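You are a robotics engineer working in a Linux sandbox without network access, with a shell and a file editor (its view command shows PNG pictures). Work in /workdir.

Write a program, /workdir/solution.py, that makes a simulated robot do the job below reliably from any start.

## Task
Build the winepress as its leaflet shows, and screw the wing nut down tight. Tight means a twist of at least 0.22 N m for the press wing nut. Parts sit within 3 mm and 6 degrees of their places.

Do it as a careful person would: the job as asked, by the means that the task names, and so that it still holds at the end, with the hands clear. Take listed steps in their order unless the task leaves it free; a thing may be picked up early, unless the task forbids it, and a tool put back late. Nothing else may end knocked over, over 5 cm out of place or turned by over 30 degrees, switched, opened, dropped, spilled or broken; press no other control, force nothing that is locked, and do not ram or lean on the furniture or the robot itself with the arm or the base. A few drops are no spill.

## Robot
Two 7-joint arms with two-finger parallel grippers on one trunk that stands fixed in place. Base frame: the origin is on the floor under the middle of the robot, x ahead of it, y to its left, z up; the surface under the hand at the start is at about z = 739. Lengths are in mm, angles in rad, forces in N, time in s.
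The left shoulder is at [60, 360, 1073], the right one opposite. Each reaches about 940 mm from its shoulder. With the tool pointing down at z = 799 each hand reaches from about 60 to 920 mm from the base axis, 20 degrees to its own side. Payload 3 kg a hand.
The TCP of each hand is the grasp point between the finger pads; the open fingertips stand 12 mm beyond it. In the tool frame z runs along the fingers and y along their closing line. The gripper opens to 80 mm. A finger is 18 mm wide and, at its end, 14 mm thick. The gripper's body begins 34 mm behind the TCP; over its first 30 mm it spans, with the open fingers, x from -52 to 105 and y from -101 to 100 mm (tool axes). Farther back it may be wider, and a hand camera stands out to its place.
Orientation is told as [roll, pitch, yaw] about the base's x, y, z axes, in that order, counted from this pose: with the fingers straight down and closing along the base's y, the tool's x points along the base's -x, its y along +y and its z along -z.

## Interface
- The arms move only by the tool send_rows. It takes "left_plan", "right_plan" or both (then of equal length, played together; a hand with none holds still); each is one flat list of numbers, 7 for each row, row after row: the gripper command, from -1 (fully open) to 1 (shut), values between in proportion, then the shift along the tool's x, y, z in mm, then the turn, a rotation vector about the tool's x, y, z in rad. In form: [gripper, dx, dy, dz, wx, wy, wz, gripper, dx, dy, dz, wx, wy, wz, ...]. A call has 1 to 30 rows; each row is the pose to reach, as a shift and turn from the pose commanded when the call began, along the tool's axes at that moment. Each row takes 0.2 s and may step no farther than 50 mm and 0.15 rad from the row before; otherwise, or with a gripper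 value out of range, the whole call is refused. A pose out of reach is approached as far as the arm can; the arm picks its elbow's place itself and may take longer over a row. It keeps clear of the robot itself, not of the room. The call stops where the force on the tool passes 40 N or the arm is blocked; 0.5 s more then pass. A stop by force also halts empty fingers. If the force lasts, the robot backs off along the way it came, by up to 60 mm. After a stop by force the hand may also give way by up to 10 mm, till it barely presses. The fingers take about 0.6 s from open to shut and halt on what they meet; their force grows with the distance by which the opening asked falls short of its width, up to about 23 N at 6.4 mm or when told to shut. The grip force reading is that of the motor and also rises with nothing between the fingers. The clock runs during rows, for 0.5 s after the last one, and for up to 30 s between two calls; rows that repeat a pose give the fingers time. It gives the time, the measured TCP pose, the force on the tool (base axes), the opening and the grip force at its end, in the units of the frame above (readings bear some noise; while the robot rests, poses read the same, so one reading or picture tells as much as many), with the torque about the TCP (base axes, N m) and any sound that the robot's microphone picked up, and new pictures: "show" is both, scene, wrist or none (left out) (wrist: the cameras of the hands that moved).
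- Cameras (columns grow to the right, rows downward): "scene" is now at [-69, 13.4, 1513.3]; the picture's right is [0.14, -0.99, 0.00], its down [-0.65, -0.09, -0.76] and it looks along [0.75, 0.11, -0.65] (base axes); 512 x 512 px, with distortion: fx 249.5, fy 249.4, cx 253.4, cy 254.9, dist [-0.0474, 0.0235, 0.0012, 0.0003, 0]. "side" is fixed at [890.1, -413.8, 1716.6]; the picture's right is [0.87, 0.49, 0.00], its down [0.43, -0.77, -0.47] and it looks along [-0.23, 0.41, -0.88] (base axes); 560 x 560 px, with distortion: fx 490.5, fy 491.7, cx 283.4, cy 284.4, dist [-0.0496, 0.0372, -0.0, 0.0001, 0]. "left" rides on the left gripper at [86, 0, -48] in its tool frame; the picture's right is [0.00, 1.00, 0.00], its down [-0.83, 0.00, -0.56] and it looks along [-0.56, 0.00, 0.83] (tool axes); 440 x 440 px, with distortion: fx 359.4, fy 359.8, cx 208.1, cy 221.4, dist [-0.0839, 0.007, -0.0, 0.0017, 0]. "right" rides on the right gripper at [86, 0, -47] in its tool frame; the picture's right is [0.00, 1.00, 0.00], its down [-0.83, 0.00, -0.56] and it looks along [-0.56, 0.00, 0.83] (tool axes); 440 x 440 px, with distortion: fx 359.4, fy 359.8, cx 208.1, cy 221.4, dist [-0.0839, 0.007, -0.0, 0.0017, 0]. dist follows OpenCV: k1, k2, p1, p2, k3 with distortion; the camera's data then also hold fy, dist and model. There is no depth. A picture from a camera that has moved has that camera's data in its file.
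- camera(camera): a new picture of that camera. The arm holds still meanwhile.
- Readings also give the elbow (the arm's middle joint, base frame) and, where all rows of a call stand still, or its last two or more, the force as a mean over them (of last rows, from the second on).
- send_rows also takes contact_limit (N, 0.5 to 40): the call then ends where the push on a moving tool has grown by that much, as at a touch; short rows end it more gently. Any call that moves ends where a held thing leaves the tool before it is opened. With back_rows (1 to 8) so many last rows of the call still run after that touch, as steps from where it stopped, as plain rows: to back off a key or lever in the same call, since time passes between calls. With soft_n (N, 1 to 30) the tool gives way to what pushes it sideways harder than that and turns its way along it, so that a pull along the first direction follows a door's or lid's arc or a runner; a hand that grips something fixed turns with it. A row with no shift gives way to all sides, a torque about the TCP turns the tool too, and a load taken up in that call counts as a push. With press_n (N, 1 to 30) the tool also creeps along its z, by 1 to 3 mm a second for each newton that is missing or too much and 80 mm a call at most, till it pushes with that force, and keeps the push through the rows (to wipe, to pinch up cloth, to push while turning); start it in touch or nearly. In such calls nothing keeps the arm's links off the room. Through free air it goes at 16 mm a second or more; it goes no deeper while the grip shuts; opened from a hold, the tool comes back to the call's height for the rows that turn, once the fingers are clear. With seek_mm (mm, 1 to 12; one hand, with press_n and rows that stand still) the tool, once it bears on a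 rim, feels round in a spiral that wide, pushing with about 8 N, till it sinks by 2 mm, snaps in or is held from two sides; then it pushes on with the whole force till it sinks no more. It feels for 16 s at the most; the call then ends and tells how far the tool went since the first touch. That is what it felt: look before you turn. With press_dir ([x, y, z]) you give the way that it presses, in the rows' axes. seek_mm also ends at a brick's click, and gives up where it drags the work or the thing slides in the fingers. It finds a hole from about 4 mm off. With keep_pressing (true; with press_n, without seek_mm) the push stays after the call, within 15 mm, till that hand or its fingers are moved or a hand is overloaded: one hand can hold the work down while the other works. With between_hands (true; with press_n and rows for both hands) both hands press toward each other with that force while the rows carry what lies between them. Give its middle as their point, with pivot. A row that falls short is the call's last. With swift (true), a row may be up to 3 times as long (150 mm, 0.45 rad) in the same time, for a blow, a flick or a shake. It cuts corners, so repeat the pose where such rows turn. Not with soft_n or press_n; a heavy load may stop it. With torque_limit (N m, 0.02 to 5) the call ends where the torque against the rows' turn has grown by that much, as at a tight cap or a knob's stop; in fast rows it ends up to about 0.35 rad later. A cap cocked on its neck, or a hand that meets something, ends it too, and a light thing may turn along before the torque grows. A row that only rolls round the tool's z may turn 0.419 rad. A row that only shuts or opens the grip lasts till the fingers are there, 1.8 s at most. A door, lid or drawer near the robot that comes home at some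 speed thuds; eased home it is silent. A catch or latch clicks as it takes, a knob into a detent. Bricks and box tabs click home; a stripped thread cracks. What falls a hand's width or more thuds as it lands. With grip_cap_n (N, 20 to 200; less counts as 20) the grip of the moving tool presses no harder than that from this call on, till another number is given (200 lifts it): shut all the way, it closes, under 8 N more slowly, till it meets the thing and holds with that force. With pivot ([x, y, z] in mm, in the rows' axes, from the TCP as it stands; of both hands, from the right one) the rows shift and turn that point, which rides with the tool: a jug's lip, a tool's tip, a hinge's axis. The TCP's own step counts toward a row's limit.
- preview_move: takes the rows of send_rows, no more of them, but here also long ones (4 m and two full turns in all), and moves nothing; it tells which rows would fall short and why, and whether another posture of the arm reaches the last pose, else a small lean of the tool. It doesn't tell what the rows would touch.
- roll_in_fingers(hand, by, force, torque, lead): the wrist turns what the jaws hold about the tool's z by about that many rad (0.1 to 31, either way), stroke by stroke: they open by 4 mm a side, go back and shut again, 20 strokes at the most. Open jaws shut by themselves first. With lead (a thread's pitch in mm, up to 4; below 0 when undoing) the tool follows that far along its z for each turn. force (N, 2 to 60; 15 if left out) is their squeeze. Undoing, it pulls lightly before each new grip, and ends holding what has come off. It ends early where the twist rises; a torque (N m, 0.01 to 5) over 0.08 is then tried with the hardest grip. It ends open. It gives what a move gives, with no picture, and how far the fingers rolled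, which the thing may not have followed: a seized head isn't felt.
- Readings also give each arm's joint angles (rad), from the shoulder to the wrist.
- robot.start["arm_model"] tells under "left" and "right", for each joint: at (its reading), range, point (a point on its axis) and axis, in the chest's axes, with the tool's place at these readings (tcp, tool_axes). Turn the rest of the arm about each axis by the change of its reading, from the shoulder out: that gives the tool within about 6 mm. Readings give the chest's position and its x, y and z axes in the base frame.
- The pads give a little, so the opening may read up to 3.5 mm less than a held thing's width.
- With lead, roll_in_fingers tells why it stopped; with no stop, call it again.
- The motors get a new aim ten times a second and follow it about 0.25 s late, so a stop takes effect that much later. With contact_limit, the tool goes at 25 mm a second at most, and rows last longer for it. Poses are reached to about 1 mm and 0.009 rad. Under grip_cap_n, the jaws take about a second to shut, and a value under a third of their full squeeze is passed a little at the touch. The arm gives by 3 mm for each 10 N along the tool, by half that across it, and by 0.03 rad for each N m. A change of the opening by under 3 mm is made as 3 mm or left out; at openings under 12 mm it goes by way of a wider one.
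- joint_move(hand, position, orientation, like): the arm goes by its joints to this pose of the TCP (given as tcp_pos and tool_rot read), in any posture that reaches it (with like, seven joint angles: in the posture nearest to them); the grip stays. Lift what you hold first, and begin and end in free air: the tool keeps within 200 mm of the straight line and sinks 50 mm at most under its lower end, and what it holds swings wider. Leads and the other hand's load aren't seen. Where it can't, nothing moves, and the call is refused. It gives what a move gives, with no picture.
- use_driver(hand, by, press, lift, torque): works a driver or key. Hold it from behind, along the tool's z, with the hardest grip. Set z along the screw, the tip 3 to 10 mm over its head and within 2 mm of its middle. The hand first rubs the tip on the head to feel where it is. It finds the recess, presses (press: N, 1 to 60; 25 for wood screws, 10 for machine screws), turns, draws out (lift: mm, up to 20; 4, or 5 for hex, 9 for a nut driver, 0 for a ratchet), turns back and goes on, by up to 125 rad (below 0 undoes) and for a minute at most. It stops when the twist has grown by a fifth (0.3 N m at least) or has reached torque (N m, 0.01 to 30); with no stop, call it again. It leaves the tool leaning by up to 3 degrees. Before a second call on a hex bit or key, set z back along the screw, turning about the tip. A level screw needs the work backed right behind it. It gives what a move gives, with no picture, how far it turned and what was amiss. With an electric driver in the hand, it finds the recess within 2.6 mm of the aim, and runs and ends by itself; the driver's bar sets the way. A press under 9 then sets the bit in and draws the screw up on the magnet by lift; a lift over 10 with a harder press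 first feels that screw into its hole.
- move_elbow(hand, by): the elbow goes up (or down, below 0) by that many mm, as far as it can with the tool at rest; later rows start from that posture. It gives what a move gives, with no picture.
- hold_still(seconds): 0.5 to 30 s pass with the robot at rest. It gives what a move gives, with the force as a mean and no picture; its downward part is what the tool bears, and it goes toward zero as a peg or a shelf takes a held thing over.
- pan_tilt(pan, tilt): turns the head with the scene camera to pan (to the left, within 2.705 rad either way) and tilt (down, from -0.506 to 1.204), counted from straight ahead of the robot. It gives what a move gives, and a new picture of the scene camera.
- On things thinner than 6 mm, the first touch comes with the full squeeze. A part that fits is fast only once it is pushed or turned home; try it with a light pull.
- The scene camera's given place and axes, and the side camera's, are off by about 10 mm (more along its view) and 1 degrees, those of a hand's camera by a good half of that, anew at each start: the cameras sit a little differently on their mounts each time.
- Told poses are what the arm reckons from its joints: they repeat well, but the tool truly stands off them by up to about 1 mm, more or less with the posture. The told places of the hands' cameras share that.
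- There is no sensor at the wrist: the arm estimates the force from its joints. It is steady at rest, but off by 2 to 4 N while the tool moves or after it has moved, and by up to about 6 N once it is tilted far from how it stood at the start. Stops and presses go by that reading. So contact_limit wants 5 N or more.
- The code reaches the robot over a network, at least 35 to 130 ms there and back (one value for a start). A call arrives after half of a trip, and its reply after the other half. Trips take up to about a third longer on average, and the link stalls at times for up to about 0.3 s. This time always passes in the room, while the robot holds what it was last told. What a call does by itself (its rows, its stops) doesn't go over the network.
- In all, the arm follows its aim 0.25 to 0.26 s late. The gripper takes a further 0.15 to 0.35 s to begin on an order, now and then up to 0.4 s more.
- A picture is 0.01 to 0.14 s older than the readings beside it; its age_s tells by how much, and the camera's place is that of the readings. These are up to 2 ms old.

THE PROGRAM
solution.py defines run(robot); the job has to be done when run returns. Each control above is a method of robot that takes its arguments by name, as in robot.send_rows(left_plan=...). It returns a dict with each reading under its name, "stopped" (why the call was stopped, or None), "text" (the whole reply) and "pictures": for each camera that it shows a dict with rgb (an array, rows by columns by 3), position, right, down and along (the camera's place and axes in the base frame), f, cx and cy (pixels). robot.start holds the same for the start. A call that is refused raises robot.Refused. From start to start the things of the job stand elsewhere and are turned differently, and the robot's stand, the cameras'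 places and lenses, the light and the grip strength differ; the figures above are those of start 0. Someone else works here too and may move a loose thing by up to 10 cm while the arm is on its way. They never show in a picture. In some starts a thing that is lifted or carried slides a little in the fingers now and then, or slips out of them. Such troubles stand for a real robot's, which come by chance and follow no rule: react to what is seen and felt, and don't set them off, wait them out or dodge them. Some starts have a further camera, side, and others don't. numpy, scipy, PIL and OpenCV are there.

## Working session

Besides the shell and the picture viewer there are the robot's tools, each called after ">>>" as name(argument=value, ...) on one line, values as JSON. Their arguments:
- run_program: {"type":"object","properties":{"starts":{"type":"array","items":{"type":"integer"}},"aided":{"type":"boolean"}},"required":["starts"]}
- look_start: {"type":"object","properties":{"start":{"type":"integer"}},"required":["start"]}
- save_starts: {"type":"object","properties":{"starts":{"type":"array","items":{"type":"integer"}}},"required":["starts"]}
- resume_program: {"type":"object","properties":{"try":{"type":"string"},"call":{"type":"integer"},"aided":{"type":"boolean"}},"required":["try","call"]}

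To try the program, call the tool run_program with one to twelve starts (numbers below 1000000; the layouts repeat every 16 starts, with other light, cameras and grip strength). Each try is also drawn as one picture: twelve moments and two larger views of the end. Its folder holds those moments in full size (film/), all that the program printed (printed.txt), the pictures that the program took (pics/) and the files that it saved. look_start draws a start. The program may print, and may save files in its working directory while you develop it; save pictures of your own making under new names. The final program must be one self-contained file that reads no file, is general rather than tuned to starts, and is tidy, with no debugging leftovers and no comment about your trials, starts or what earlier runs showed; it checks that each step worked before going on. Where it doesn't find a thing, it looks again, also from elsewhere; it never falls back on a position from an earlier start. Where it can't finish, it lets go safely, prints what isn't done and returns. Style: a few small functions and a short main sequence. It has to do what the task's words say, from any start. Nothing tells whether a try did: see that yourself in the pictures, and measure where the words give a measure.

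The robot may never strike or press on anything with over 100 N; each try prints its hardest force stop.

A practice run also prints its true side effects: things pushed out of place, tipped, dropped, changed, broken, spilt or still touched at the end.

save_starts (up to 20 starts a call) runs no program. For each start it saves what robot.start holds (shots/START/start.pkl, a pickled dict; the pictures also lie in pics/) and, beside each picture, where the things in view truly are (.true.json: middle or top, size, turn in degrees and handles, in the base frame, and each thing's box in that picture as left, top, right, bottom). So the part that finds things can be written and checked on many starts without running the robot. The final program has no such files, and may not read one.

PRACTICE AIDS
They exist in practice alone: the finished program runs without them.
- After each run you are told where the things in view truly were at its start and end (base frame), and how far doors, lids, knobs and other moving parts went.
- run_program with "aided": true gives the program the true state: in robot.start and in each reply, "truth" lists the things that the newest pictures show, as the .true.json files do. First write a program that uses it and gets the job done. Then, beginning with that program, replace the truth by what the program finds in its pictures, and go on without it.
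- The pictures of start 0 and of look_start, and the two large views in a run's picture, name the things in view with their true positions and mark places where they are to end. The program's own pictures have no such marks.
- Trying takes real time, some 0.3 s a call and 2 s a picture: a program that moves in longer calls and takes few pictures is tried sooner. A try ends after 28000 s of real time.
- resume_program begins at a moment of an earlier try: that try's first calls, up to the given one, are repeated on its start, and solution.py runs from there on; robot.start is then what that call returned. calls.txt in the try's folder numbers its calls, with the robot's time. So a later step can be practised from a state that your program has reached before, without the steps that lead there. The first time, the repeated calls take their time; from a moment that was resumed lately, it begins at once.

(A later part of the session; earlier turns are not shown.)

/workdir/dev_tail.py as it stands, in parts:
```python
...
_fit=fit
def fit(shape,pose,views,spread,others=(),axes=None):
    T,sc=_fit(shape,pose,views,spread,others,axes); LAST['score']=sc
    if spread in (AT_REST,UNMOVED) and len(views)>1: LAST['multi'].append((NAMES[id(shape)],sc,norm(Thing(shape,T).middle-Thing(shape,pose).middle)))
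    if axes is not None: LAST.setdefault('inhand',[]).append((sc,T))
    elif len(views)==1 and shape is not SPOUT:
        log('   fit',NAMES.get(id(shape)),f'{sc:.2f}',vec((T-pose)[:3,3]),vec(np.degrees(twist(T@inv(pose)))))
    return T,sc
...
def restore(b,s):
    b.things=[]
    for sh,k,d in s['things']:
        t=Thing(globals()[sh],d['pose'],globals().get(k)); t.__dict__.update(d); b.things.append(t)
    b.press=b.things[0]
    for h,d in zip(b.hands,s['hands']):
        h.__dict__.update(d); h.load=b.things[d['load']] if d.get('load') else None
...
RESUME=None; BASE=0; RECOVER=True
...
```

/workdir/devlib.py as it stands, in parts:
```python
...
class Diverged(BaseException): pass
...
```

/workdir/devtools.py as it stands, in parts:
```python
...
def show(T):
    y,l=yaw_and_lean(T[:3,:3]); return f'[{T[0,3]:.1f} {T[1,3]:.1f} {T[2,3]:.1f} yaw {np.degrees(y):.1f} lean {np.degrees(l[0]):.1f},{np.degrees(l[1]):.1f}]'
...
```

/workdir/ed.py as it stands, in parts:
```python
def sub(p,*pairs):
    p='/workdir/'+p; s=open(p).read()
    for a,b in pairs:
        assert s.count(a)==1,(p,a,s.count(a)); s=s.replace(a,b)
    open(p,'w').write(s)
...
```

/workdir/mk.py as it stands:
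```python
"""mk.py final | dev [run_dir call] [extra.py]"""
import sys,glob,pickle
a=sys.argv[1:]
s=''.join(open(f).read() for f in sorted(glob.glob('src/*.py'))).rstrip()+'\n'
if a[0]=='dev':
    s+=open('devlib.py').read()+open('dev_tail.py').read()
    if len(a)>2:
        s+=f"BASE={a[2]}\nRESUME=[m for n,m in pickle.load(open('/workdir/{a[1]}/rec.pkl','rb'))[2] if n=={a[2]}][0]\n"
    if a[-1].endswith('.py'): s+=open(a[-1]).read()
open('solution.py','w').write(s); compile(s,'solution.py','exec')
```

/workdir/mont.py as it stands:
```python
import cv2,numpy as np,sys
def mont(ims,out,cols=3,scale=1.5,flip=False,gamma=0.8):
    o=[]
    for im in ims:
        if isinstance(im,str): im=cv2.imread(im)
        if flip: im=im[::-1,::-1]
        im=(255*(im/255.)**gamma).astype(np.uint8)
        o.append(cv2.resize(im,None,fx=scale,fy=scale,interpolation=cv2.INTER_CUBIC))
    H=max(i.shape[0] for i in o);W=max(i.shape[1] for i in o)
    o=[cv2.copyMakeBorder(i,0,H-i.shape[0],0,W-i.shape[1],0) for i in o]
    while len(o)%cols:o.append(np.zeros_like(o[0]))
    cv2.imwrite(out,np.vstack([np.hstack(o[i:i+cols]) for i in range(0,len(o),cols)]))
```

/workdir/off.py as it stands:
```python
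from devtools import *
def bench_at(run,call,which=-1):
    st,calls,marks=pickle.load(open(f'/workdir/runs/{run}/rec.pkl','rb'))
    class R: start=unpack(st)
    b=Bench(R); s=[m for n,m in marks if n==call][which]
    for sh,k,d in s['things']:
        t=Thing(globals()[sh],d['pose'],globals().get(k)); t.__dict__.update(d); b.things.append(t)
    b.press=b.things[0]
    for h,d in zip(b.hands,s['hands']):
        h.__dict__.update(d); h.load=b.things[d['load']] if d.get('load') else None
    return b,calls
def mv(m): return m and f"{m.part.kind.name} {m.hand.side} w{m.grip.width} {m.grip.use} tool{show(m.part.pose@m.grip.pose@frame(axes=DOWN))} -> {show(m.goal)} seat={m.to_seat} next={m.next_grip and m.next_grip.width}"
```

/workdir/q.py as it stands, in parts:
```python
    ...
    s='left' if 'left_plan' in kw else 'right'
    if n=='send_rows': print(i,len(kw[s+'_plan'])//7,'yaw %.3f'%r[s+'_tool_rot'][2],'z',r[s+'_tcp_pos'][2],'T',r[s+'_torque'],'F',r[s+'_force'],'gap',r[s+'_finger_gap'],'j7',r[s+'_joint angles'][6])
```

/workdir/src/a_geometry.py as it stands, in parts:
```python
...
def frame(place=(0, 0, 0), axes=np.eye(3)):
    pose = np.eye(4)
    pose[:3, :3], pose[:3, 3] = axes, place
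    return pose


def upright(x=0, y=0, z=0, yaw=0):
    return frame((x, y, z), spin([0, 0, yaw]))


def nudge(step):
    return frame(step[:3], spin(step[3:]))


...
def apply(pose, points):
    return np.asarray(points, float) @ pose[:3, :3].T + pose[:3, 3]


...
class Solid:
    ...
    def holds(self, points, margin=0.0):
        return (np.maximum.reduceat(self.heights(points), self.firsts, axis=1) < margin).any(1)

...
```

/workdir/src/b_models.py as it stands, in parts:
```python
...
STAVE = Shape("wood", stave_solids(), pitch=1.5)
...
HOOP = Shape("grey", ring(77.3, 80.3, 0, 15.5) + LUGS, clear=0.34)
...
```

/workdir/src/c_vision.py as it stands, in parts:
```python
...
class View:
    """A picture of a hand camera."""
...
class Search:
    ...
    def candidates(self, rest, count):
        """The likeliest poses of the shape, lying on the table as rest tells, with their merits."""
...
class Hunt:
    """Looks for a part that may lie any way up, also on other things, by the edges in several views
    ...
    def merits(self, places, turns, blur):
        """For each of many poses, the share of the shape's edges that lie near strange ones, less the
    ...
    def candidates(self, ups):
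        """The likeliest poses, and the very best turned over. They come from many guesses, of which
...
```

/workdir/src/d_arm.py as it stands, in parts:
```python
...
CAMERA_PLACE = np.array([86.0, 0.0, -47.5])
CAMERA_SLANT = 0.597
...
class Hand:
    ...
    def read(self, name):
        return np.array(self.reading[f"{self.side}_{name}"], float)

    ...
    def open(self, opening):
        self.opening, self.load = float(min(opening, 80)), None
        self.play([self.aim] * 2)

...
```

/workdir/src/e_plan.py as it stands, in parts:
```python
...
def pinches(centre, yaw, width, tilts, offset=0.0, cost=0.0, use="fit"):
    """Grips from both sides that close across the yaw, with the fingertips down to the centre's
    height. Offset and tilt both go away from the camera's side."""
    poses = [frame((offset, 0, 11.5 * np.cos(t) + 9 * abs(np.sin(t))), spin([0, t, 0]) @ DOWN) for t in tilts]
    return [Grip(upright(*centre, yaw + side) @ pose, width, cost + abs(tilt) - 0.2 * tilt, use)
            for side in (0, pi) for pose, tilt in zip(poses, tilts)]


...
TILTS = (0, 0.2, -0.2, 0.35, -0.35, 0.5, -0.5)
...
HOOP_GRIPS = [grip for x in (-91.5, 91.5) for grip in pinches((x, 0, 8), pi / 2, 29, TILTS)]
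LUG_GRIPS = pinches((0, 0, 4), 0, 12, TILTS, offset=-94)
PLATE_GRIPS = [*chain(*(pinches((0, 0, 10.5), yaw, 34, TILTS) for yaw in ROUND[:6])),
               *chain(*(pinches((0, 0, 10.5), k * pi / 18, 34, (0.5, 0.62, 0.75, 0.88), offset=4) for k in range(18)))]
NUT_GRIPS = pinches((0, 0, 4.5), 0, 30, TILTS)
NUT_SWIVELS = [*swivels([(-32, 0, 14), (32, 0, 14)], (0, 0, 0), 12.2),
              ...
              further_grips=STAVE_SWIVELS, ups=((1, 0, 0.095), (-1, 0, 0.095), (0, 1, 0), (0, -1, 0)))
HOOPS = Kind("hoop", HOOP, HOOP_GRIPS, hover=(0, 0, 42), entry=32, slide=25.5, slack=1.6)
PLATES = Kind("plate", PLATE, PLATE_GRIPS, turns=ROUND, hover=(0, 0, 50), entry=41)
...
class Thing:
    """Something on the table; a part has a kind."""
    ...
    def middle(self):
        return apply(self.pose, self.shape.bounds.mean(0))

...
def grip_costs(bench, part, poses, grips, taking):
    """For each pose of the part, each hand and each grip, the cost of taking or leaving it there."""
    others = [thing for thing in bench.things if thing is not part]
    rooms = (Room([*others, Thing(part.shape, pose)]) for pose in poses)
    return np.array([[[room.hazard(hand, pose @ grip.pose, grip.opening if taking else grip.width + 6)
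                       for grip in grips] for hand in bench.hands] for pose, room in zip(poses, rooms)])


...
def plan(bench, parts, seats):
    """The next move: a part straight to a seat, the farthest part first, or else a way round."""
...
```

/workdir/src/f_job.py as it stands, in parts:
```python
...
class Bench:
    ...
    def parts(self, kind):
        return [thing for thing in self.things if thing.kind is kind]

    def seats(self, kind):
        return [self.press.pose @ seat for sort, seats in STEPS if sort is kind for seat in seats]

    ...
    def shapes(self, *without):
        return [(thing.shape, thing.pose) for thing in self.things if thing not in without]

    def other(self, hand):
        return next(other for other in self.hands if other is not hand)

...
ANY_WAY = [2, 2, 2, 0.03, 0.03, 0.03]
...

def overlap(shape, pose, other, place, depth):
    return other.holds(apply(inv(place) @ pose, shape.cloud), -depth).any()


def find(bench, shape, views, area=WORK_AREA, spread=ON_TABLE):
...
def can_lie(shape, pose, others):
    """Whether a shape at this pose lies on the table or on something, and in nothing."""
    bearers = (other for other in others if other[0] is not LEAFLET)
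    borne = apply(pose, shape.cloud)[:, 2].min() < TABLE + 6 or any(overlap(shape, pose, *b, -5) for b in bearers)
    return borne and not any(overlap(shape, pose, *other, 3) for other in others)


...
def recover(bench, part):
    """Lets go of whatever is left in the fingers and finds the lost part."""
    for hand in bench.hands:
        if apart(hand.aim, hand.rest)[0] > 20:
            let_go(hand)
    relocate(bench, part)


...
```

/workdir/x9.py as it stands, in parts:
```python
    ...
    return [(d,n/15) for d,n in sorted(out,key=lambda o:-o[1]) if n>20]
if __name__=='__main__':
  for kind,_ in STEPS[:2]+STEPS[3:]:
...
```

```bash
cd /workdir && cat devtools.py | head -40; cat > h1.py <<'E'
from off import *
import json,glob
b,calls=bench_at('043_start201',745)
def pic(run,n):
    f=glob.glob(f'runs/{run}/pics/{n:03d}_*.json')[0]; p=json.load(open(f)); p['rgb']=cv2.imread(f[:-4]+'png')[...,::-1]
    h=b.hands[0 if 'left' in f else 1]
    ax=np.array([p['right'],p['down'],p['along']]).T
    camR=np.array([[0,1,0],[-np.cos(CAMERA_SLANT),0,-np.sin(CAMERA_SLANT)],[-np.sin(CAMERA_SLANT),0,np.cos(CAMERA_SLANT)]]).T
    h.reading[h.side+'_finger_gap']=80
    v=View(p,h); v.tool=v.told@inv(frame(CAMERA_PLACE,camR)); return v
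views=[pic('042_start201',n) for n in (895,900,905,910)]
part=b.parts(HOOPS)[0]
if __name__=='__main__':
  known=b.shapes(part)
  for spot in ((720,100),(720,200),(700,20)):
    area=np.repeat(spot,2)+[-190,190,-190,190]
    poses=Hunt(HOOP,views,area,known).candidates([(0,0,1)])
    for p in poses[:5]+poses[-3:]:
        T,sc=_fit(HOOP,p,views,ANY_WAY,known) if '_fit' in globals() else fit(HOOP,p,views,ANY_WAY,known)
        print(spot,show(T),Thing(HOOP,T).middle.round(),round(sc,2),can_lie(HOOP,T,known),[i for i,o in enumerate(known) if overlap(HOOP,T,*o,3)])
E
time python h1.py
```

```text
import pickle,glob,time,json,sys,os
import numpy as np, cv2
exec(''.join(open(f).read() for f in sorted(glob.glob('/workdir/src/*.py'))))
from devlib import *
from mont import mont
np.set_printoptions(precision=3,suppress=True,linewidth=170)
def load_views(run):
    st,calls,marks=pickle.load(open(f'{run}/rec.pkl','rb'))
    class R: start=unpack(st)
    H={s:Hand(R,s) for s in SIDES}; out=[]
    for i,(name,kw,rep) in enumerate(calls):
        if isinstance(rep,tuple): continue
        rep=unpack(rep)
        for h in H.values(): h.reading.update(rep)
        if name=='camera':
            p=rep['pictures'][kw['camera']]; v=View(p,H[kw['camera']]); v.rgb=p['rgb']; v.call=i+1; out.append(v)
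    return H,out
def draw(v,items,scale=2,crop=None,gamma=.7):
    im=cv2.resize((255*(v.rgb[:,:,::-1]/255.)**gamma).astype(np.uint8),None,fx=scale,fy=scale,interpolation=cv2.INTER_CUBIC); pts=[np.zeros((0,2))]
    for s,T in items:
        k=v.visible(s,T,[o for o in items if o[1] is not T])
        uv=(v.pixels(apply(T,s.points[k]))+.5)*scale-.5; pts.append(uv)
        for p in uv: cv2.circle(im,tuple(np.round(p*8).astype(int)),5,(255,255,0),-1,cv2.LINE_AA,3)
    if crop:
        P=np.vstack(pts); c=P.mean(0).astype(int) if len(P) else np.array([0,0]); c=np.clip(c,crop//2,len(im)-crop//2); im=im[c[1]-crop//2:c[1]+crop//2,c[0]-crop//2:c[0]+crop//2]
    return im[::-1,::-1].copy()
def show(T):
    y,l=yaw_and_lean(T[:3,:3]); return f'[{T[0,3]:.1f} {T[1,3]:.1f} {T[2,3]:.1f} yaw {np.degrees(y):.1f} lean {np.degrees(l[0]):.1f},{np.degrees(l[1]):.1f}]'
def truth(s):
    th={}
    for f in glob.glob(f'/workdir/shots/{s%16}/pics/*.true.json'):
        for t in json.load(open(f))['things']: th[(t['name'],tuple(t['centre']))]=t
    return list(th.values())
def bench_at(run,call):
    st,calls,marks=pickle.load(open(f'/workdir/runs/{run}/rec.pkl','rb'))
    class R: start=unpack(st)
    b=Bench(R); s=[m for n,m in marks if n<=call][-1]; G=globals()
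    for sh,k,d in s['things']:
        t=Thing(G[sh],d['pose'],G.get(k)); t.__dict__.update(d); b.things.append(t)
    b.press=b.things[0]
(720, 100) [738.2 82.3 854.1 yaw 70.4 lean 11.1,36.3] [743.  81. 860.] 0.53 False [9, 10]
(720, 100) [747.3 79.5 866.3 yaw 140.4 lean -41.5,-135.8] [743.  81. 860.] 0.61 False [9, 10]
(720, 100) [738.2 82.2 854.0 yaw 106.7 lean 11.1,36.3] [743.  81. 860.] 0.59 False [9, 10]
(720, 100) [738.2 82.2 854.0 yaw -64.9 lean 11.1,36.3] [743.  81. 860.] 0.76 False [9, 10]
(720, 100) [738.1 82.2 854.0 yaw -90.2 lean 11.1,36.3] [743.  81. 860.] 0.58 False [9, 10]
(720, 100) [747.3 79.5 866.3 yaw 75.8 lean -41.5,-135.9] [743.  81. 860.] 0.53 False [9, 10]
(720, 100) [747.3 79.5 866.3 yaw -104.3 lean -41.5,-135.9] [743.  81. 860.] 0.51 False [9, 10]
(720, 100) [738.2 82.3 854.0 yaw -109.6 lean 11.1,36.3] [743.  81. 860.] 0.53 False [9, 10]
(720, 200) [738.2 82.3 854.0 yaw 56.3 lean 11.1,36.3] [743.  81. 860.] 0.55 False [9, 10]
(720, 200) [738.2 82.2 854.0 yaw 59.7 lean 11.1,36.3] [743.  81. 860.] 0.56 False [9, 10]
(720, 200) [747.3 79.4 866.2 yaw -177.7 lean -41.5,-135.8] [743.  81. 860.] 0.55 False [10]
(720, 200) [747.3 79.4 866.1 yaw -148.9 lean -41.3,-135.8] [743.  81. 860.] 0.75 False [9, 10]
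(720, 200) [738.2 82.3 854.0 yaw 62.2 lean 11.1,36.3] [743.  81. 860.] 0.56 False [9, 10]
(720, 200) [747.3 79.5 866.2 yaw 89.1 lean -41.5,-135.8] [743.  81. 860.] 0.54 False [9, 10]
(720, 200) [747.3 79.5 866.2 yaw -92.1 lean -41.3,-135.8] [743.  81. 860.] 0.57 False [9, 10]
(720, 200) [738.2 82.3 854.0 yaw -123.8 lean 11.1,36.3] [743.  81. 860.] 0.55 False [9, 10]
(700, 20) [738.2 82.2 854.0 yaw 59.0 lean 11.1,36.4] [743.  81. 860.] 0.56 False [9, 10]
(700, 20) [738.1 82.2 854.0 yaw 14.5 lean 11.1,36.4] [743.  81. 860.] 0.6 False [9, 10]
(700, 20) [738.2 82.3 854.0 yaw -64.9 lean 11.1,36.3] [743.  81. 860.] 0.76 False [9, 10]
(700, 20) [738.2 82.2 854.1 yaw 59.6 lean 11.1,36.3] [743.  81. 860.] 0.55 False [9, 10]
(700, 20) [738.2 82.2 854.0 yaw 8.8 lean 11.1,36.3] [743.  81. 860.] 0.62 False [10]
(700, 20) [747.3 79.5 866.2 yaw 87.6 lean -41.4,-135.8] [743.  81. 860.] 0.56 False [9, 10]
(700, 20) [747.3 79.5 866.2 yaw -92.5 lean -41.4,-135.8] [743.  81. 860.] 0.55 False [9, 10]
(700, 20) [738.2 82.2 854.0 yaw -121.0 lean 11.1,36.3] [743.  81. 860.] 0.55 False [9, 10]
real	0m46.584s
user	0m39.844s
sys	0m2.116s
```

```bash
cd /workdir && cat > h2.py <<'E'
from h1 import *
known=b.shapes(part)
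for spot in ((720,100),(720,200),(700,20),(680,150),(760,60),(720,0)):
    area=np.repeat(spot,2)+[-190,190,-190,190]
    H=Hunt(HOOP,views,area,known); poses=H.candidates([(0,0,1)])
    F=[fit(HOOP,p,views,ANY_WAY,known) for p in poses]
    print(spot,[round(s,2) for T,s in F])
    T=poses[0]; P=[T@upright(yaw=a) for a in np.arange(60)*pi/60]
    m=H.merits(np.array([p[:3,3] for p in P]),Rotation.from_matrix([p[:3,:3] for p in P]),1.3); print('  scan',round(fit(HOOP,P[m.argmax()],views,ANY_WAY,known)[1],2))
T=max(F,key=lambda e:e[1])[0]
for d in (0,1.5,3): print(d,[round(o.holds(apply(inv(pl)@T,HOOP.cloud),-d).mean(),3) for o,pl in known])
if T[2,2]<0: T=T@nudge([0,0,HOOP.bounds[1,2],pi,0,0])
part.pose=T; print(show(T))
print(mv(plan(b,[part],b.seats(HOOPS))))
print(grip_costs(b,part,[T],HOOP_GRIPS,True)[0].round(1))
E
time python h2.py
```

```text
(720, 100) [np.float64(0.53), np.float64(0.61), np.float64(0.59), np.float64(0.76), np.float64(0.58), np.float64(0.2), np.float64(0.22), np.float64(0.63), np.float64(0.23), np.float64(0.25), np.float64(0.34), np.float64(0.23), np.float64(0.53), np.float64(0.51), np.float64(0.53)]
  scan 0.53
(720, 200) [np.float64(0.55), np.float64(0.56), np.float64(0.55), np.float64(0.75), np.float64(0.56), np.float64(0.74), np.float64(0.69), np.float64(0.63), np.float64(0.2), np.float64(0.54), np.float64(0.2), np.float64(0.22), np.float64(0.54), np.float64(0.57), np.float64(0.55)]
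  scan 0.55
(700, 20) [np.float64(0.56), np.float64(0.6), np.float64(0.76), np.float64(0.55), np.float64(0.62), np.float64(0.57), np.float64(0.23), np.float64(0.19), np.float64(0.16), np.float64(0.19), np.float64(0.19), np.float64(0.19), np.float64(0.56), np.float64(0.55), np.float64(0.55)]
  scan 0.56
(680, 150) [np.float64(0.76), np.float64(0.54), np.float64(0.6), np.float64(0.57), np.float64(0.22), np.float64(0.56), np.float64(0.16), np.float64(0.2), np.float64(0.3), np.float64(0.25), np.float64(0.3), np.float64(0.77), np.float64(0.77), np.float64(0.77), np.float64(0.75)]
  scan 0.76
(760, 60) [np.float64(0.56), np.float64(0.56), np.float64(0.75), np.float64(0.65), np.float64(0.54), np.float64(0.58), np.float64(0.57), np.float64(0.63), np.float64(0.21), np.float64(0.55), np.float64(0.25), np.float64(0.25), np.float64(0.56), np.float64(0.55), np.float64(0.55)]
  scan 0.56
(720, 0) [np.float64(0.75), np.float64(0.6), np.float64(0.21), np.float64(0.22), np.float64(0.19), np.float64(0.63), np.float64(0.23), np.float64(0.63), np.float64(0.21), np.float64(0.76), np.float64(0.4), np.float64(0.3), np.float64(0.76), np.float64(0.75), np.float64(0.74)]
  scan 0.75
0 [np.float64(0.0), np.float64(0.0), np.float64(0.0), np.float64(0.0), np.float64(0.0), np.float64(0.0), np.float64(0.0), np.float64(0.0), np.float64(0.0), np.float64(0.017), np.float64(0.018), np.float64(0.001), np.float64(0.0), np.float64(0.0), np.float64(0.0), np.float64(0.0), np.float64(0.0), np.float64(0.0), np.float64(0.0), np.float64(0.0), np.float64(0.0), np.float64(0.0)]
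1.5 [np.float64(0.0), np.float64(0.0), np.float64(0.0), np.float64(0.0), np.float64(0.0), np.float64(0.0), np.float64(0.0), np.float64(0.0), np.float64(0.0), np.float64(0.008), np.float64(0.008), np.float64(0.001), np.float64(0.0), np.float64(0.0), np.float64(0.0), np.float64(0.0), np.float64(0.0), np.float64(0.0), np.float64(0.0), np.float64(0.0), np.float64(0.0), np.float64(0.0)]
3 [np.float64(0.0), np.float64(0.0), np.float64(0.0), np.float64(0.0), np.float64(0.0), np.float64(0.0), np.float64(0.0), np.float64(0.0), np.float64(0.0), np.float64(0.001), np.float64(0.004), np.float64(0.0), np.float64(0.0), np.float64(0.0), np.float64(0.0), np.float64(0.0), np.float64(0.0), np.float64(0.0), np.float64(0.0), np.float64(0.0), np.float64(0.0), np.float64(0.0)]
[738.2 82.2 853.9 yaw -65.0 lean 11.1,36.3]
hoop left w29 fit tool[725.1 157.3 909.3 yaw -161.3 lean 22.6,9.1] -> [719.5 100.6 860.4 yaw -89.9 lean -0.0,0.1] seat=True next=None
[[inf inf inf inf inf inf 0.5 inf inf inf inf inf 0.5 inf inf inf inf inf inf inf inf inf inf inf inf inf inf inf]
 [inf inf inf inf inf inf inf inf inf inf inf inf inf inf inf inf inf inf inf inf inf inf inf inf inf inf inf inf]]
real	1m42.858s
user	1m38.961s
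sys	0m2.371s
```

```bash
cd /workdir && cat ed.py | head -20; python - <<'E'
import re
p='src/f_job.py'; s=open(p).read()
s=s.replace('''def overlap(shape, pose, other, place, depth):
    return other.holds(apply(inv(place) @ pose, shape.cloud), -depth).any()
''','''def overlap(shape, pose, other, place, depth):
    """The share of a shape that lies at least so deep in another."""
    return other.holds(apply(inv(place) @ pose, shape.cloud), -depth).mean()
''')
s=s.replace('''    """Whether a shape at this pose lies on the table or on something, and in nothing."""
''','''    """Whether a shape at this pose lies on the table or on something, and in nothing but, slightly,
    in staves, which it may have tipped aside."""
''')
s=s.replace('''    return borne and not any(overlap(shape, pose, *other, 3) for other in others)
''','''    return borne and all(overlap(shape, pose, *other, 3) <= 0.02 * (other[0] is STAVE) for other in others)
''')
open(p,'w').write(s)
E
cat > drop201.py <<'E'
BASE=830
def survey(b):
    LAST['bench']=b; restore(b,RESUME)
    print(REC.start['text'][:500])
    for h in b.hands: h.reading=dict(REC.start); h.aim=h.pose
    h=b.hands[0]; h.opening=0.0; p=b.parts(HOOPS)[0]; h.load=p; p.pose=upright(720,100,900); h.held=inv(h.pose)@p.pose
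    recover(b,p)
def _stop(b): raise Diverged('stop')
screw_down=_stop
E
python mk.py dev runs/043_start201 745 drop201.py
```

```text
def sub(p,*pairs):
    p='/workdir/'+p; s=open(p).read()
    for a,b in pairs:
        assert s.count(a)==1,(p,a,s.count(a)); s=s.replace(a,b)
    open(p,'w').write(s)
def cut(p,a,b,new):
    p='/workdir/'+p; s=open(p).read(); i=s.index(a); j=s.index(b,i) if b else len(s); open(p,'w').write(s[:i]+new+s[j:])
```

>>> resume_program(try="042_start201", call=830, aided=true)

```text
start 201: the program ran to its end; ended at 1515 s after 208 calls; force stops 0; side effects: none; picture: runs/044_start201/film.png
truly, at the start (base frame, mm): press stave middle [599.0, 305.0, 798.0], turned -13.0 degrees; press stave middle [648.0, 294.0, 798.0], turned -13.0 degrees; press stave middle [697.0, 283.0, 798.0], turned -13.0 degrees; press stave middle [746.0, 272.0, 798.0], turned -13.0 degrees; press stave middle [795.0, 261.0, 798.0], turned -13.0 degrees; press stave middle [628.0, -81.0, 798.0], turned -5.0 degrees; press stave middle [678.0, -85.0, 798.0], turned -5.0 degrees; press stave middle [728.0, -90.0, 798.0], turned -5.0 degrees; press stave middle [778.0, -94.0, 798.0], turned -5.0 degrees; press stave middle [828.0, -98.0, 798.0], turned -5.0 degrees; press hoop middle [645.0, 471.0, 747.0], turned 9.0 degrees; half moon board middle [583.0, -228.0, 756.0], turned -97.0 degrees; half moon board middle [682.0, -258.0, 756.0], turned -107.0 degrees; notched press block middle [746.0, -168.0, 754.0], turned 5.0 degrees; notched press block middle [838.0, -226.0, 754.0], turned -7.0 degrees; notched press block middle [804.0, -278.0, 754.0], turned 5.0 degrees
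truly, at the end (base frame, mm): press stave middle [775.0, 60.0, 844.0], turned -36.0 degrees; press stave middle [670.0, 59.0, 845.0], turned 37.0 degrees; press stave middle [651.0, 100.0, 844.0], turned 0.0 degrees; press stave middle [664.0, 140.0, 844.0], turned -36.0 degrees; press stave middle [698.0, 166.0, 844.0], turned -72.0 degrees; press stave middle [788.0, 100.0, 844.0], turned 0.0 degrees; press stave middle [774.0, 137.0, 845.0], turned 36.0 degrees; press stave middle [742.0, 168.0, 844.0], turned 72.0 degrees; press stave middle [700.0, 35.0, 844.0], turned 72.0 degrees; press stave middle [742.0, 35.0, 844.0], turned -72.0 degrees; press hoop middle [743.0, 80.0, 860.0], turned 108.0 degrees; half moon board middle [690.0, 100.0, 812.0], turned 90.0 degrees; half moon board middle [750.0, 100.0, 812.0], turned -90.0 degrees; notched press block middle [746.0, 101.0, 864.0], turned 90.0 degrees; notched press block middle [720.0, 126.0, 839.0], turned 0.0 degrees; notched press block middle [694.0, 100.0, 864.0], turned 90.0 degrees
t: 1183.2
left_tcp_pos: [718.6, 191.9, 985.6]
left_tool_rot: [0.002, 0.201, 0.003]
left_force: [-0.5, -0.3, -0.4]
left_torque: [0.05, 0.13, -0.01]
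left_finger_gap: 0.0
left_grip_force: 30.8
left_joint angles: [0.37, 0.618, -0.18, 1.372, 0.148, 1.36, 0.171]
left_elbow: [297.8, 283.9, 1283.0]
right_tcp_pos: [429.5, -470.0, 1059.3]
right_tool_rot: [0.0, -0.004, 0.002]
right_force: [-1.6, 1.0, -0.2]
right_torque: [-0.26, -0.09, 0.04]
right_finger_gap: 16.0
right_grip_force: 0.1
right_joint angles: [
The winepress is not finished: the stave was not found again.
```

```bash
cd /workdir && cut -c1-170 runs/044_start201/log.txt | head -70
```

```text
 854 HUNT hoop 4 0.76 [738.1 82.2 854.1 y-65 l11.1,36.3] 12
 854 RELOCATED (742.7 80.8 860.3) [([743.0, 80.0, 860.0], 108.0, 38)] [([743.0, 81.0, 860.0], 108.0, 38)]
 876    fit PRESS 0.80 (0.1 0.1 0.2) (0.0 0.0 0.0)
 876    fit PRESS 0.82 (0.3 0.1 0.2) (0.0 -0.0 0.0)
 876    fit PRESS 0.80 (0.3 -0.2 0.3) (-0.0 -0.0 -0.0)
 876    fit PRESS 0.81 (0.2 -0.1 0.4) (-0.0 0.0 0.0)
 876    checked bo bo bl86/84 bl81/79 bl75/77 bl66/50
 898    fit PRESS 0.82 (0.1 -0.1 0.3) (0.0 0.0 -0.0)
 898    fit PRESS 0.81 (0.0 0.1 0.3) (0.0 -0.0 0.0)
 898    fit PRESS 0.82 (0.5 -0.5 0.3) (0.0 -0.0 -0.0)
 898    fit PRESS 0.81 (0.2 -0.1 0.4) (-0.0 0.0 0.0)
 920 HUNT stave 4 0.46 [684.5 83.5 935.9 y-0 l51.9,123.5] 13
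1014 HUNT stave 16 0.46 [694.1 102.4 917.2 y148 l1.1,4.1] 38
1035 HUNT stave 4 0.49 [779.2 104.6 870.9 y169 l37.5,-56.6] 13
1035 EMPTY_HANDS None
```

```bash
cd /workdir && cat >> drop201.py <<'E'
_build=build
def build(b,steps):
    if len(steps)==6: _build(b,steps)
E
sed -i '/print(REC.start/d' drop201.py; python mk.py dev runs/043_start201 745 drop201.py
```

```text
(no output)
```

>>> resume_program(try="042_start201", call=830, aided=true)

```text
start 201: the program ran to its end; ended at 1333 s after 102 calls; force stops 0; side effects: none; picture: runs/045_start201/film.png
truly, at the start (base frame, mm): press stave middle [599.0, 305.0, 798.0], turned -13.0 degrees; press stave middle [648.0, 294.0, 798.0], turned -13.0 degrees; press stave middle [697.0, 283.0, 798.0], turned -13.0 degrees; press stave middle [746.0, 272.0, 798.0], turned -13.0 degrees; press stave middle [795.0, 261.0, 798.0], turned -13.0 degrees; press stave middle [628.0, -81.0, 798.0], turned -5.0 degrees; press stave middle [678.0, -85.0, 798.0], turned -5.0 degrees; press stave middle [728.0, -90.0, 798.0], turned -5.0 degrees; press stave middle [778.0, -94.0, 798.0], turned -5.0 degrees; press stave middle [828.0, -98.0, 798.0], turned -5.0 degrees; press hoop middle [645.0, 471.0, 747.0], turned 9.0 degrees; half moon board middle [583.0, -228.0, 756.0], turned -97.0 degrees; half moon board middle [682.0, -258.0, 756.0], turned -107.0 degrees; notched press block middle [746.0, -168.0, 754.0], turned 5.0 degrees; notched press block middle [838.0, -226.0, 754.0], turned -7.0 degrees; notched press block middle [804.0, -278.0, 754.0], turned 5.0 degrees
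truly, at the end (base frame, mm): press stave middle [774.0, 61.0, 844.0], turned -36.0 degrees; press stave middle [664.0, 60.0, 844.0], turned 36.0 degrees; press stave middle [651.0, 100.0, 844.0], turned 0.0 degrees; press stave middle [664.0, 140.0, 844.0], turned -38.0 degrees; press stave middle [699.0, 166.0, 844.0], turned -73.0 degrees; press stave middle [789.0, 100.0, 844.0], turned 0.0 degrees; press stave middle [776.0, 140.0, 844.0], turned 34.0 degrees; press stave middle [741.0, 166.0, 844.0], turned 72.0 degrees; press stave middle [699.0, 35.0, 844.0], turned 72.0 degrees; press stave middle [740.0, 36.0, 844.0], turned -72.0 degrees; press hoop middle [720.0, 101.0, 869.0], turned 90.0 degrees; half moon board middle [690.0, 100.0, 812.0], turned 90.0 degrees; half moon board middle [750.0, 100.0, 812.0], turned -90.0 degrees; notched press block middle [746.0, 101.0, 864.0], turned 90.0 degrees; notched press block middle [720.0, 126.0, 839.0], turned 0.0 degrees; notched press block middle [694.0, 101.0, 864.0], turned 90.0 degrees
```

```bash
cd /workdir && cut -c1-170 runs/045_start201/log.txt | head -70
```

```text
 854 HUNT hoop 4 0.61 [720.7 99.3 860.7 y88 l0.2,-0.7] 12
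 854 RELOCATED (720.6 99.3 868.4) [([721.0, 99.0, 869.0], 88.0, 0)] []
 854 TRUE_UP
 854 MOVE hoop left w12 tilt 0.00  [720.7 99.3 860.7 y88 l0.2,-0.7] -> [719.5 100.6 860.4 y90 l-0.0,0.1]
 860    fit HOOP 0.69 (-0.0 -0.8 -0.3) (-0.0 0.0 -0.0)
 872    gap 11.9 force 41.6
 872    fit PRESS 0.88 (0.4 -0.4 0.4) (-0.0 -0.0 -0.0)
 878    fit PRESS 0.87 (0.3 -0.3 0.2) (-0.0 -0.0 0.0)
 878    fit HOOP 0.75 (-0.1 -0.1 -0.0) (-0.5 0.1 0.1)
 878    stands [-0.1 -0.1 122.0 y90 l-0.5,0.1] ([720.0, 101.0, 869.0], 90.0, 0)
 878 MOVE plate left w34 tilt 0.20  [843.9 430.9 739.0 y176 l-0.0,0.1] -> [719.5 100.6 878.4 y-180 l-0.0,0.1]
 884    fit PLATE 0.82 (0.9 -0.1 -0.4) (-0.0 0.0 0.2)
 891    gap 32.6 force 41.3
 900    fit PRESS 0.86 (0.5 -0.2 0.2) (-0.0 0.0 -0.0)
 900    held 0.74 (0.8 -0.2 0.2) (-0.3 -0.4 -0.1)
 906    set_in -0.1
 911    fit PRESS 0.87 (0.4 -0.2 0.6) (-0.0 -0.0 -0.0)
 911    fit PLATE 0.81 (0.4 0.1 0.0) (-0.5 0.5 -0.1)
 911    stands [0.4 0.1 140.0 y180 l-0.5,0.5]
 932    fit PRESS 0.80 (0.1 0.0 0.1) (0.0 0.0 -0.0)
 932    fit PRESS 0.83 (0.4 -0.2 0.1) (0.0 -0.0 -0.0)
 932    fit PRESS 0.86 (0.5 -0.2 0.5) (-0.0 -0.0 -0.0)
 932    fit PRESS 0.83 (0.2 -0.4 0.5) (-0.0 0.0 -0.0)
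 932    checked st85/83/53 st81/84/48 st86/85/48 st82/83/54 st52/73/78! st81/82/52 st76/79/47 st87/87/48 st85/85/55 st39/76/82! ho57/58 bo bo bl81/80 bl74/77 bl81/81 bl p
 932 DIVERGED stop
```

```bash
cd /workdir && sed -i 's/^BASE=830/BASE=833/' drop201.py; python mk.py dev runs/043_start201 745 drop201.py
```

```text
(no output)
```

>>> resume_program(try="042_start201", call=833, aided=true)

```text
start 201: the program ran to its end; ended at 1337 s after 102 calls; force stops 0; side effects: none; picture: runs/046_start201/film.png
truly, at the start (base frame, mm): press stave middle [599.0, 305.0, 798.0], turned -13.0 degrees; press stave middle [648.0, 294.0, 798.0], turned -13.0 degrees; press stave middle [697.0, 283.0, 798.0], turned -13.0 degrees; press stave middle [746.0, 272.0, 798.0], turned -13.0 degrees; press stave middle [795.0, 261.0, 798.0], turned -13.0 degrees; press stave middle [628.0, -81.0, 798.0], turned -5.0 degrees; press stave middle [678.0, -85.0, 798.0], turned -5.0 degrees; press stave middle [728.0, -90.0, 798.0], turned -5.0 degrees; press stave middle [778.0, -94.0, 798.0], turned -5.0 degrees; press stave middle [828.0, -98.0, 798.0], turned -5.0 degrees; press hoop middle [645.0, 471.0, 747.0], turned 9.0 degrees; half moon board middle [583.0, -228.0, 756.0], turned -97.0 degrees; half moon board middle [682.0, -258.0, 756.0], turned -107.0 degrees; notched press block middle [746.0, -168.0, 754.0], turned 5.0 degrees; notched press block middle [838.0, -226.0, 754.0], turned -7.0 degrees; notched press block middle [804.0, -278.0, 754.0], turned 5.0 degrees
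truly, at the end (base frame, mm): press stave middle [774.0, 61.0, 844.0], turned -36.0 degrees; press stave middle [664.0, 60.0, 844.0], turned 36.0 degrees; press stave middle [651.0, 100.0, 844.0], turned 0.0 degrees; press stave middle [664.0, 140.0, 844.0], turned -36.0 degrees; press stave middle [699.0, 166.0, 844.0], turned -72.0 degrees; press stave middle [789.0, 100.0, 844.0], turned 0.0 degrees; press stave middle [776.0, 140.0, 844.0], turned 36.0 degrees; press stave middle [741.0, 166.0, 844.0], turned 72.0 degrees; press stave middle [699.0, 35.0, 844.0], turned 71.0 degrees; press stave middle [741.0, 36.0, 844.0], turned -72.0 degrees; press hoop middle [720.0, 101.0, 869.0], turned 90.0 degrees; half moon board middle [690.0, 100.0, 812.0], turned 90.0 degrees; half moon board middle [750.0, 100.0, 812.0], turned -90.0 degrees; notched press block middle [746.0, 101.0, 864.0], turned 90.0 degrees; notched press block middle [720.0, 126.0, 839.0], turned 0.0 degrees; notched press block middle [694.0, 101.0, 864.0], turned 90.0 degrees
```

```bash
cd /workdir && cut -c1-170 runs/046_start201/log.txt | grep -v "fit PRESS" | head -70
```

```text
 834 SOUND heard: thud
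 857 HUNT hoop 4 0.59 [722.8 99.7 860.8 y87 l0.3,1.1] 14
 857 RELOCATED (722.9 99.7 868.5) [([723.0, 99.0, 869.0], 87.0, 0)] []
 857 TRUE_UP
 857 MOVE hoop left w12 tilt 0.00  [722.8 99.7 860.8 y87 l0.3,1.1] -> [719.5 100.6 860.4 y90 l-0.0,0.1]
 863    fit HOOP 0.76 (-0.2 -0.5 -0.2) (-0.0 -0.0 0.3)
 873    gap 11.9 force 40.1
 879    fit HOOP 0.74 (-0.2 -0.3 0.0) (-0.6 0.1 0.0)
 879    stands [-0.2 -0.3 122.0 y90 l-0.6,0.1] ([720.0, 101.0, 869.0], 90.0, 0)
 879 MOVE plate left w34 tilt 0.20  [843.9 430.9 739.0 y176 l-0.0,0.1] -> [719.5 100.6 878.4 y-180 l-0.0,0.1]
 885    fit PLATE 0.78 (1.2 -0.4 0.1) (-0.1 0.0 -0.2)
 897    gap 33.7 force 40.8
 906    held 0.79 (-0.1 0.3 -0.0) (-0.0 -0.5 0.0)
 909    set_in 0.3
 914    fit PLATE 0.86 (0.2 0.5 -0.0) (-0.7 0.3 0.1)
 914    stands [0.2 0.5 140.0 y-180 l-0.7,0.3]
 935    checked st81/78/44 st84/84/54 st87/86/48 st85/85/55 st47/71/76! st84/84/51 st79/81/51 st89/89/56 st88/89/56 st49/79/83! ho57/60 bo bo bl81/80 bl79/77 bl81/78 bl p
 935 DIVERGED stop
```

```bash
cd /workdir && sed -i 's/^BASE=833/BASE=975/' drop201.py; python mk.py dev runs/043_start201 745 drop201.py
```

```text
(no output)
```

>>> resume_program(try="042_start201", call=975, aided=true)

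```text
start 201: the program ran to its end; ended at 1520 s after 49 calls; force stops 0; side effects: none; picture: runs/047_start201/film.png
truly, at the start (base frame, mm): press stave middle [599.0, 305.0, 798.0], turned -13.0 degrees; press stave middle [648.0, 294.0, 798.0], turned -13.0 degrees; press stave middle [697.0, 283.0, 798.0], turned -13.0 degrees; press stave middle [746.0, 272.0, 798.0], turned -13.0 degrees; press stave middle [795.0, 261.0, 798.0], turned -13.0 degrees; press stave middle [628.0, -81.0, 798.0], turned -5.0 degrees; press stave middle [678.0, -85.0, 798.0], turned -5.0 degrees; press stave middle [728.0, -90.0, 798.0], turned -5.0 degrees; press stave middle [778.0, -94.0, 798.0], turned -5.0 degrees; press stave middle [828.0, -98.0, 798.0], turned -5.0 degrees; press hoop middle [645.0, 471.0, 747.0], turned 9.0 degrees; half moon board middle [583.0, -228.0, 756.0], turned -97.0 degrees; half moon board middle [682.0, -258.0, 756.0], turned -107.0 degrees; notched press block middle [746.0, -168.0, 754.0], turned 5.0 degrees; notched press block middle [838.0, -226.0, 754.0], turned -7.0 degrees; notched press block middle [804.0, -278.0, 754.0], turned 5.0 degrees
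truly, at the end (base frame, mm): press stave middle [773.0, 61.0, 844.0], turned -36.0 degrees; press stave middle [667.0, 62.0, 844.0], turned 36.0 degrees; press stave middle [654.0, 99.0, 844.0], turned 0.0 degrees; press stave middle [667.0, 139.0, 844.0], turned -36.0 degrees; press stave middle [699.0, 164.0, 844.0], turned -71.0 degrees; press stave middle [786.0, 100.0, 844.0], turned 0.0 degrees; press stave middle [773.0, 139.0, 844.0], turned 36.0 degrees; press stave middle [740.0, 163.0, 844.0], turned 72.0 degrees; press stave middle [700.0, 37.0, 844.0], turned 72.0 degrees; press stave middle [740.0, 37.0, 844.0], turned -72.0 degrees; press hoop middle [728.0, 103.0, 866.0], turned 90.0 degrees; half moon board middle [690.0, 100.0, 812.0], turned 90.0 degrees; half moon board middle [750.0, 100.0, 812.0], turned -90.0 degrees; notched press block middle [746.0, 101.0, 864.0], turned 90.0 degrees; notched press block middle [720.0, 126.0, 839.0], turned 0.0 degrees; notched press block middle [694.0, 101.0, 864.0], turned 90.0 degrees
The winepress is not finished: no way was found to take the hoop to its place.
```

```bash
cd /workdir && cut -c1-170 runs/047_start201/log.txt | grep -v "fit PRESS" | head -70
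```

```text
 996 HUNT hoop 4 0.73 [724.9 102.2 858.4 y88 l-8.1,25.4] 12
 996 RELOCATED (728.2 103.3 865.4) [([728.0, 103.0, 866.0], 90.0, 27)] [([728.0, 103.0, 866.0], 90.0, 27)]
1000 UNWIND left (-2.50 0.74 2.30 2.56 -0.57 1.19 0.18) (-0.35 -0.48 0.06 2.59 0.03 1.04 -0.31) None
1021 HUNT hoop 4 0.72 [724.9 102.3 858.7 y88 l-8.1,25.5] 12
1021 RELOCATED (728.2 103.3 865.6) [([728.0, 103.0, 866.0], 90.0, 27)] [([728.0, 103.0, 866.0], 90.0, 27)]
1021 EMPTY_HANDS None
```

```bash
cd /workdir && python - <<'E'
from ed import *
sub('src/e_plan.py',
('''LUG_GRIPS = pinches((0, 0, 4), 0, 12, TILTS, offset=-94)
''','''LUG_GRIPS = pinches((0, 0, 4), 0, 12, TILTS, offset=-94)
BAND_GRIPS = [grip._replace(pose=upright(yaw=k * pi / 12) @ grip.pose) for k, z in product(range(24), (3, 7))
              for grip in pinches((0, 78.6, z), 0, 3.5, TILTS[:5], cost=1 + z / 10, use="carry")]
'''),
('''slide=25.5, slack=1.6)''','''slide=25.5, slack=1.6,
             further_grips=BAND_GRIPS)'''))
E
cat > h3.py <<'E'
from off import *
import time
for run,call in (('047_start201',996),('044_start201',854)):
    b,calls=bench_at(run,call); part=b.parts(HOOPS)[0]; print(show(part.pose))
    t=time.time(); m=plan(b,[part],b.seats(HOOPS)); print(mv(m),time.time()-t)
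    c=grip_costs(b,part,[part.pose],BAND_GRIPS,True)[0]; print(np.isfinite(c).sum(1),np.sort(c.ravel())[:8])
E
python h3.py
```

```text
[724.9 102.2 858.4 yaw 87.7 lean -8.1,25.4]
hoop left w3.5 carry tool[665.1 90.3 912.2 yaw 107.5 lean -28.1,19.7] -> [650.0 480.0 739.0 yaw 90.0 lean 0.0,0.0] seat=False next=None 69.59359097480774
[6 0] [0.384 0.404 0.667 0.667 0.801 0.801   inf   inf]
[738.1 82.2 854.1 yaw -64.9 lean 11.1,36.3]
hoop left w29 fit tool[724.9 157.2 909.5 yaw -161.2 lean 22.6,9.1] -> [719.5 100.6 860.4 yaw -89.9 lean -0.0,0.1] seat=True next=None 0.463151216506958
[0 0] [inf inf inf inf inf inf inf inf]
```

```bash
cd /workdir && python mk.py dev runs/043_start201 745 drop201.py
```

```text
(no output)
```

>>> resume_program(try="042_start201", call=975, aided=true)

```text
start 201: the program ran to its end; ended at 1664 s after 160 calls; force stops 0; side effects: none; picture: runs/048_start201/film.png
truly, at the start (base frame, mm): press stave middle [599.0, 305.0, 798.0], turned -13.0 degrees; press stave middle [648.0, 294.0, 798.0], turned -13.0 degrees; press stave middle [697.0, 283.0, 798.0], turned -13.0 degrees; press stave middle [746.0, 272.0, 798.0], turned -13.0 degrees; press stave middle [795.0, 261.0, 798.0], turned -13.0 degrees; press stave middle [628.0, -81.0, 798.0], turned -5.0 degrees; press stave middle [678.0, -85.0, 798.0], turned -5.0 degrees; press stave middle [728.0, -90.0, 798.0], turned -5.0 degrees; press stave middle [778.0, -94.0, 798.0], turned -5.0 degrees; press stave middle [828.0, -98.0, 798.0], turned -5.0 degrees; press hoop middle [645.0, 471.0, 747.0], turned 9.0 degrees; half moon board middle [583.0, -228.0, 756.0], turned -97.0 degrees; half moon board middle [682.0, -258.0, 756.0], turned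 -107.0 degrees; notched press block middle [746.0, -168.0, 754.0], turned 5.0 degrees; notched press block middle [838.0, -226.0, 754.0], turned -7.0 degrees; notched press block middle [804.0, -278.0, 754.0], turned 5.0 degrees
truly, at the end (base frame, mm): press stave middle [776.0, 60.0, 844.0], turned -36.0 degrees; press stave middle [664.0, 59.0, 844.0], turned 37.0 degrees; press stave middle [651.0, 100.0, 844.0], turned 0.0 degrees; press stave middle [664.0, 141.0, 844.0], turned -36.0 degrees; press stave middle [699.0, 166.0, 844.0], turned -72.0 degrees; press stave middle [789.0, 100.0, 844.0], turned 2.0 degrees; press stave middle [776.0, 140.0, 844.0], turned 34.0 degrees; press stave middle [742.0, 166.0, 844.0], turned 72.0 degrees; press stave middle [699.0, 34.0, 844.0], turned 72.0 degrees; press stave middle [742.0, 34.0, 844.0], turned -72.0 degrees; press hoop middle [719.0, 100.0, 869.0], turned 90.0 degrees; half moon board middle [690.0, 100.0, 812.0], turned 90.0 degrees; half moon board middle [749.0, 100.0, 812.0], turned -90.0 degrees; notched press block middle [744.0, 100.0, 864.0], turned 91.0 degrees; notched press block middle [717.0, 126.0, 839.0], turned 0.0 degrees; notched press block middle [692.0, 100.0, 864.0], turned 90.0 degrees
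```

```bash
cd /workdir && cut -c1-170 runs/048_start201/log.txt | grep -v "fit PRESS" | head -70
```

```text
 996 HUNT hoop 4 0.66 [724.8 102.3 858.5 y88 l-8.0,25.4] 11
 996 RELOCATED (728.1 103.4 865.5) [([728.0, 103.0, 866.0], 90.0, 27)] [([728.0, 103.0, 866.0], 90.0, 27)]
 996 MOVE hoop left w3.5 tilt 0.35 RELAY [724.8 102.3 858.5 y88 l-8.0,25.4] -> [650.0 480.0 739.0 y90 l0.0,0.0]
1000 UNWIND left (-2.50 0.74 2.30 2.56 -0.57 1.19 0.18) (-0.34 -0.49 0.05 2.59 0.03 1.04 -0.31) None
1006    fit HOOP 0.65 (0.4 -0.3 -0.2) (0.0 -0.0 -0.4)
1015    gap 3.1 force 40.8
1024    held 0.76 (0.2 -0.7 1.9) (0.1 2.9 -0.5)
1027    held 0.84 (0.4 -0.3 0.1) (-0.2 -0.0 -0.2)
1028    play left dict_keys(['contact_limit']) stopped in row 6 (left hand): the force on the tool changed by as much as w err (-0.5 0.0 3.6) F (-0.6 1.3 0.8) z 760.8
1028    set_in 0.0
1033    fit HOOP 0.74 (-0.8 0.9 -0.7) (0.6 -0.0 1.4)
1033    stands [649.2 480.9 738.3 y91 l0.6,-0.0] ([649.0, 481.0, 747.0], 91.0, 0)
1033 MOVE hoop left w29 tilt 0.20  [649.2 480.9 738.3 y91 l0.6,-0.0] -> [719.5 100.6 860.4 y90 l-0.0,0.1]
1039    fit HOOP 0.66 (-0.3 -0.2 0.4) (-0.1 -0.1 -0.3)
1051    gap 29.0 force 40.8
1060    held 0.72 (-0.9 0.1 0.9) (0.1 -0.8 0.0)
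1063    held 0.72 (0.3 0.2 0.1) (0.0 -0.1 0.1)
1066    held 0.70 (0.1 -0.0 -0.1) (0.1 0.1 0.1)
1071    set_in -0.2
1076    fit HOOP 0.63 (-0.6 0.3 -0.6) (-0.6 -0.3 -0.5)
1076    stands [-0.6 0.3 121.4 y89 l-0.6,-0.3] ([719.0, 100.0, 869.0], 90.0, 0)
1076 MOVE plate left w34 tilt 0.20  [843.9 430.9 739.0 y176 l-0.0,0.1] -> [719.5 100.6 878.4 y-180 l-0.0,0.1]
1082    fit PLATE 0.77 (1.2 -0.3 -0.4) (-0.0 0.0 -0.2)
1094    gap 32.8 force 41.4
1103    held 0.79 (-0.2 0.6 -0.3) (-0.3 -0.2 -0.1)
1109    set_in -0.1
1114    fit PLATE 0.83 (0.2 0.1 -0.1) (-0.5 0.5 0.0)
1114    stands [0.2 0.1 139.9 y-180 l-0.5,0.5]
1135    checked st84/75/51 st87/87/55 st87/86/49 st86/87/52 st84/81/43 st85/86/52 st71/80/47 st85/84/62 st88/88/50 st83/82/48 ho55/54 bo bo bl66/82! bl66/77 bl77/78 bl pl
1135 DIVERGED stop
```

```bash
cd /workdir; tail -2 runs/044_start201/calls.txt; sed -i 's/^BASE=975/BASE=1038/' drop201.py; python mk.py dev runs/043_start201 745 drop201.py
```

```text
1037 1514.2 s send_rows
1038 1515.2 s send_rows
```

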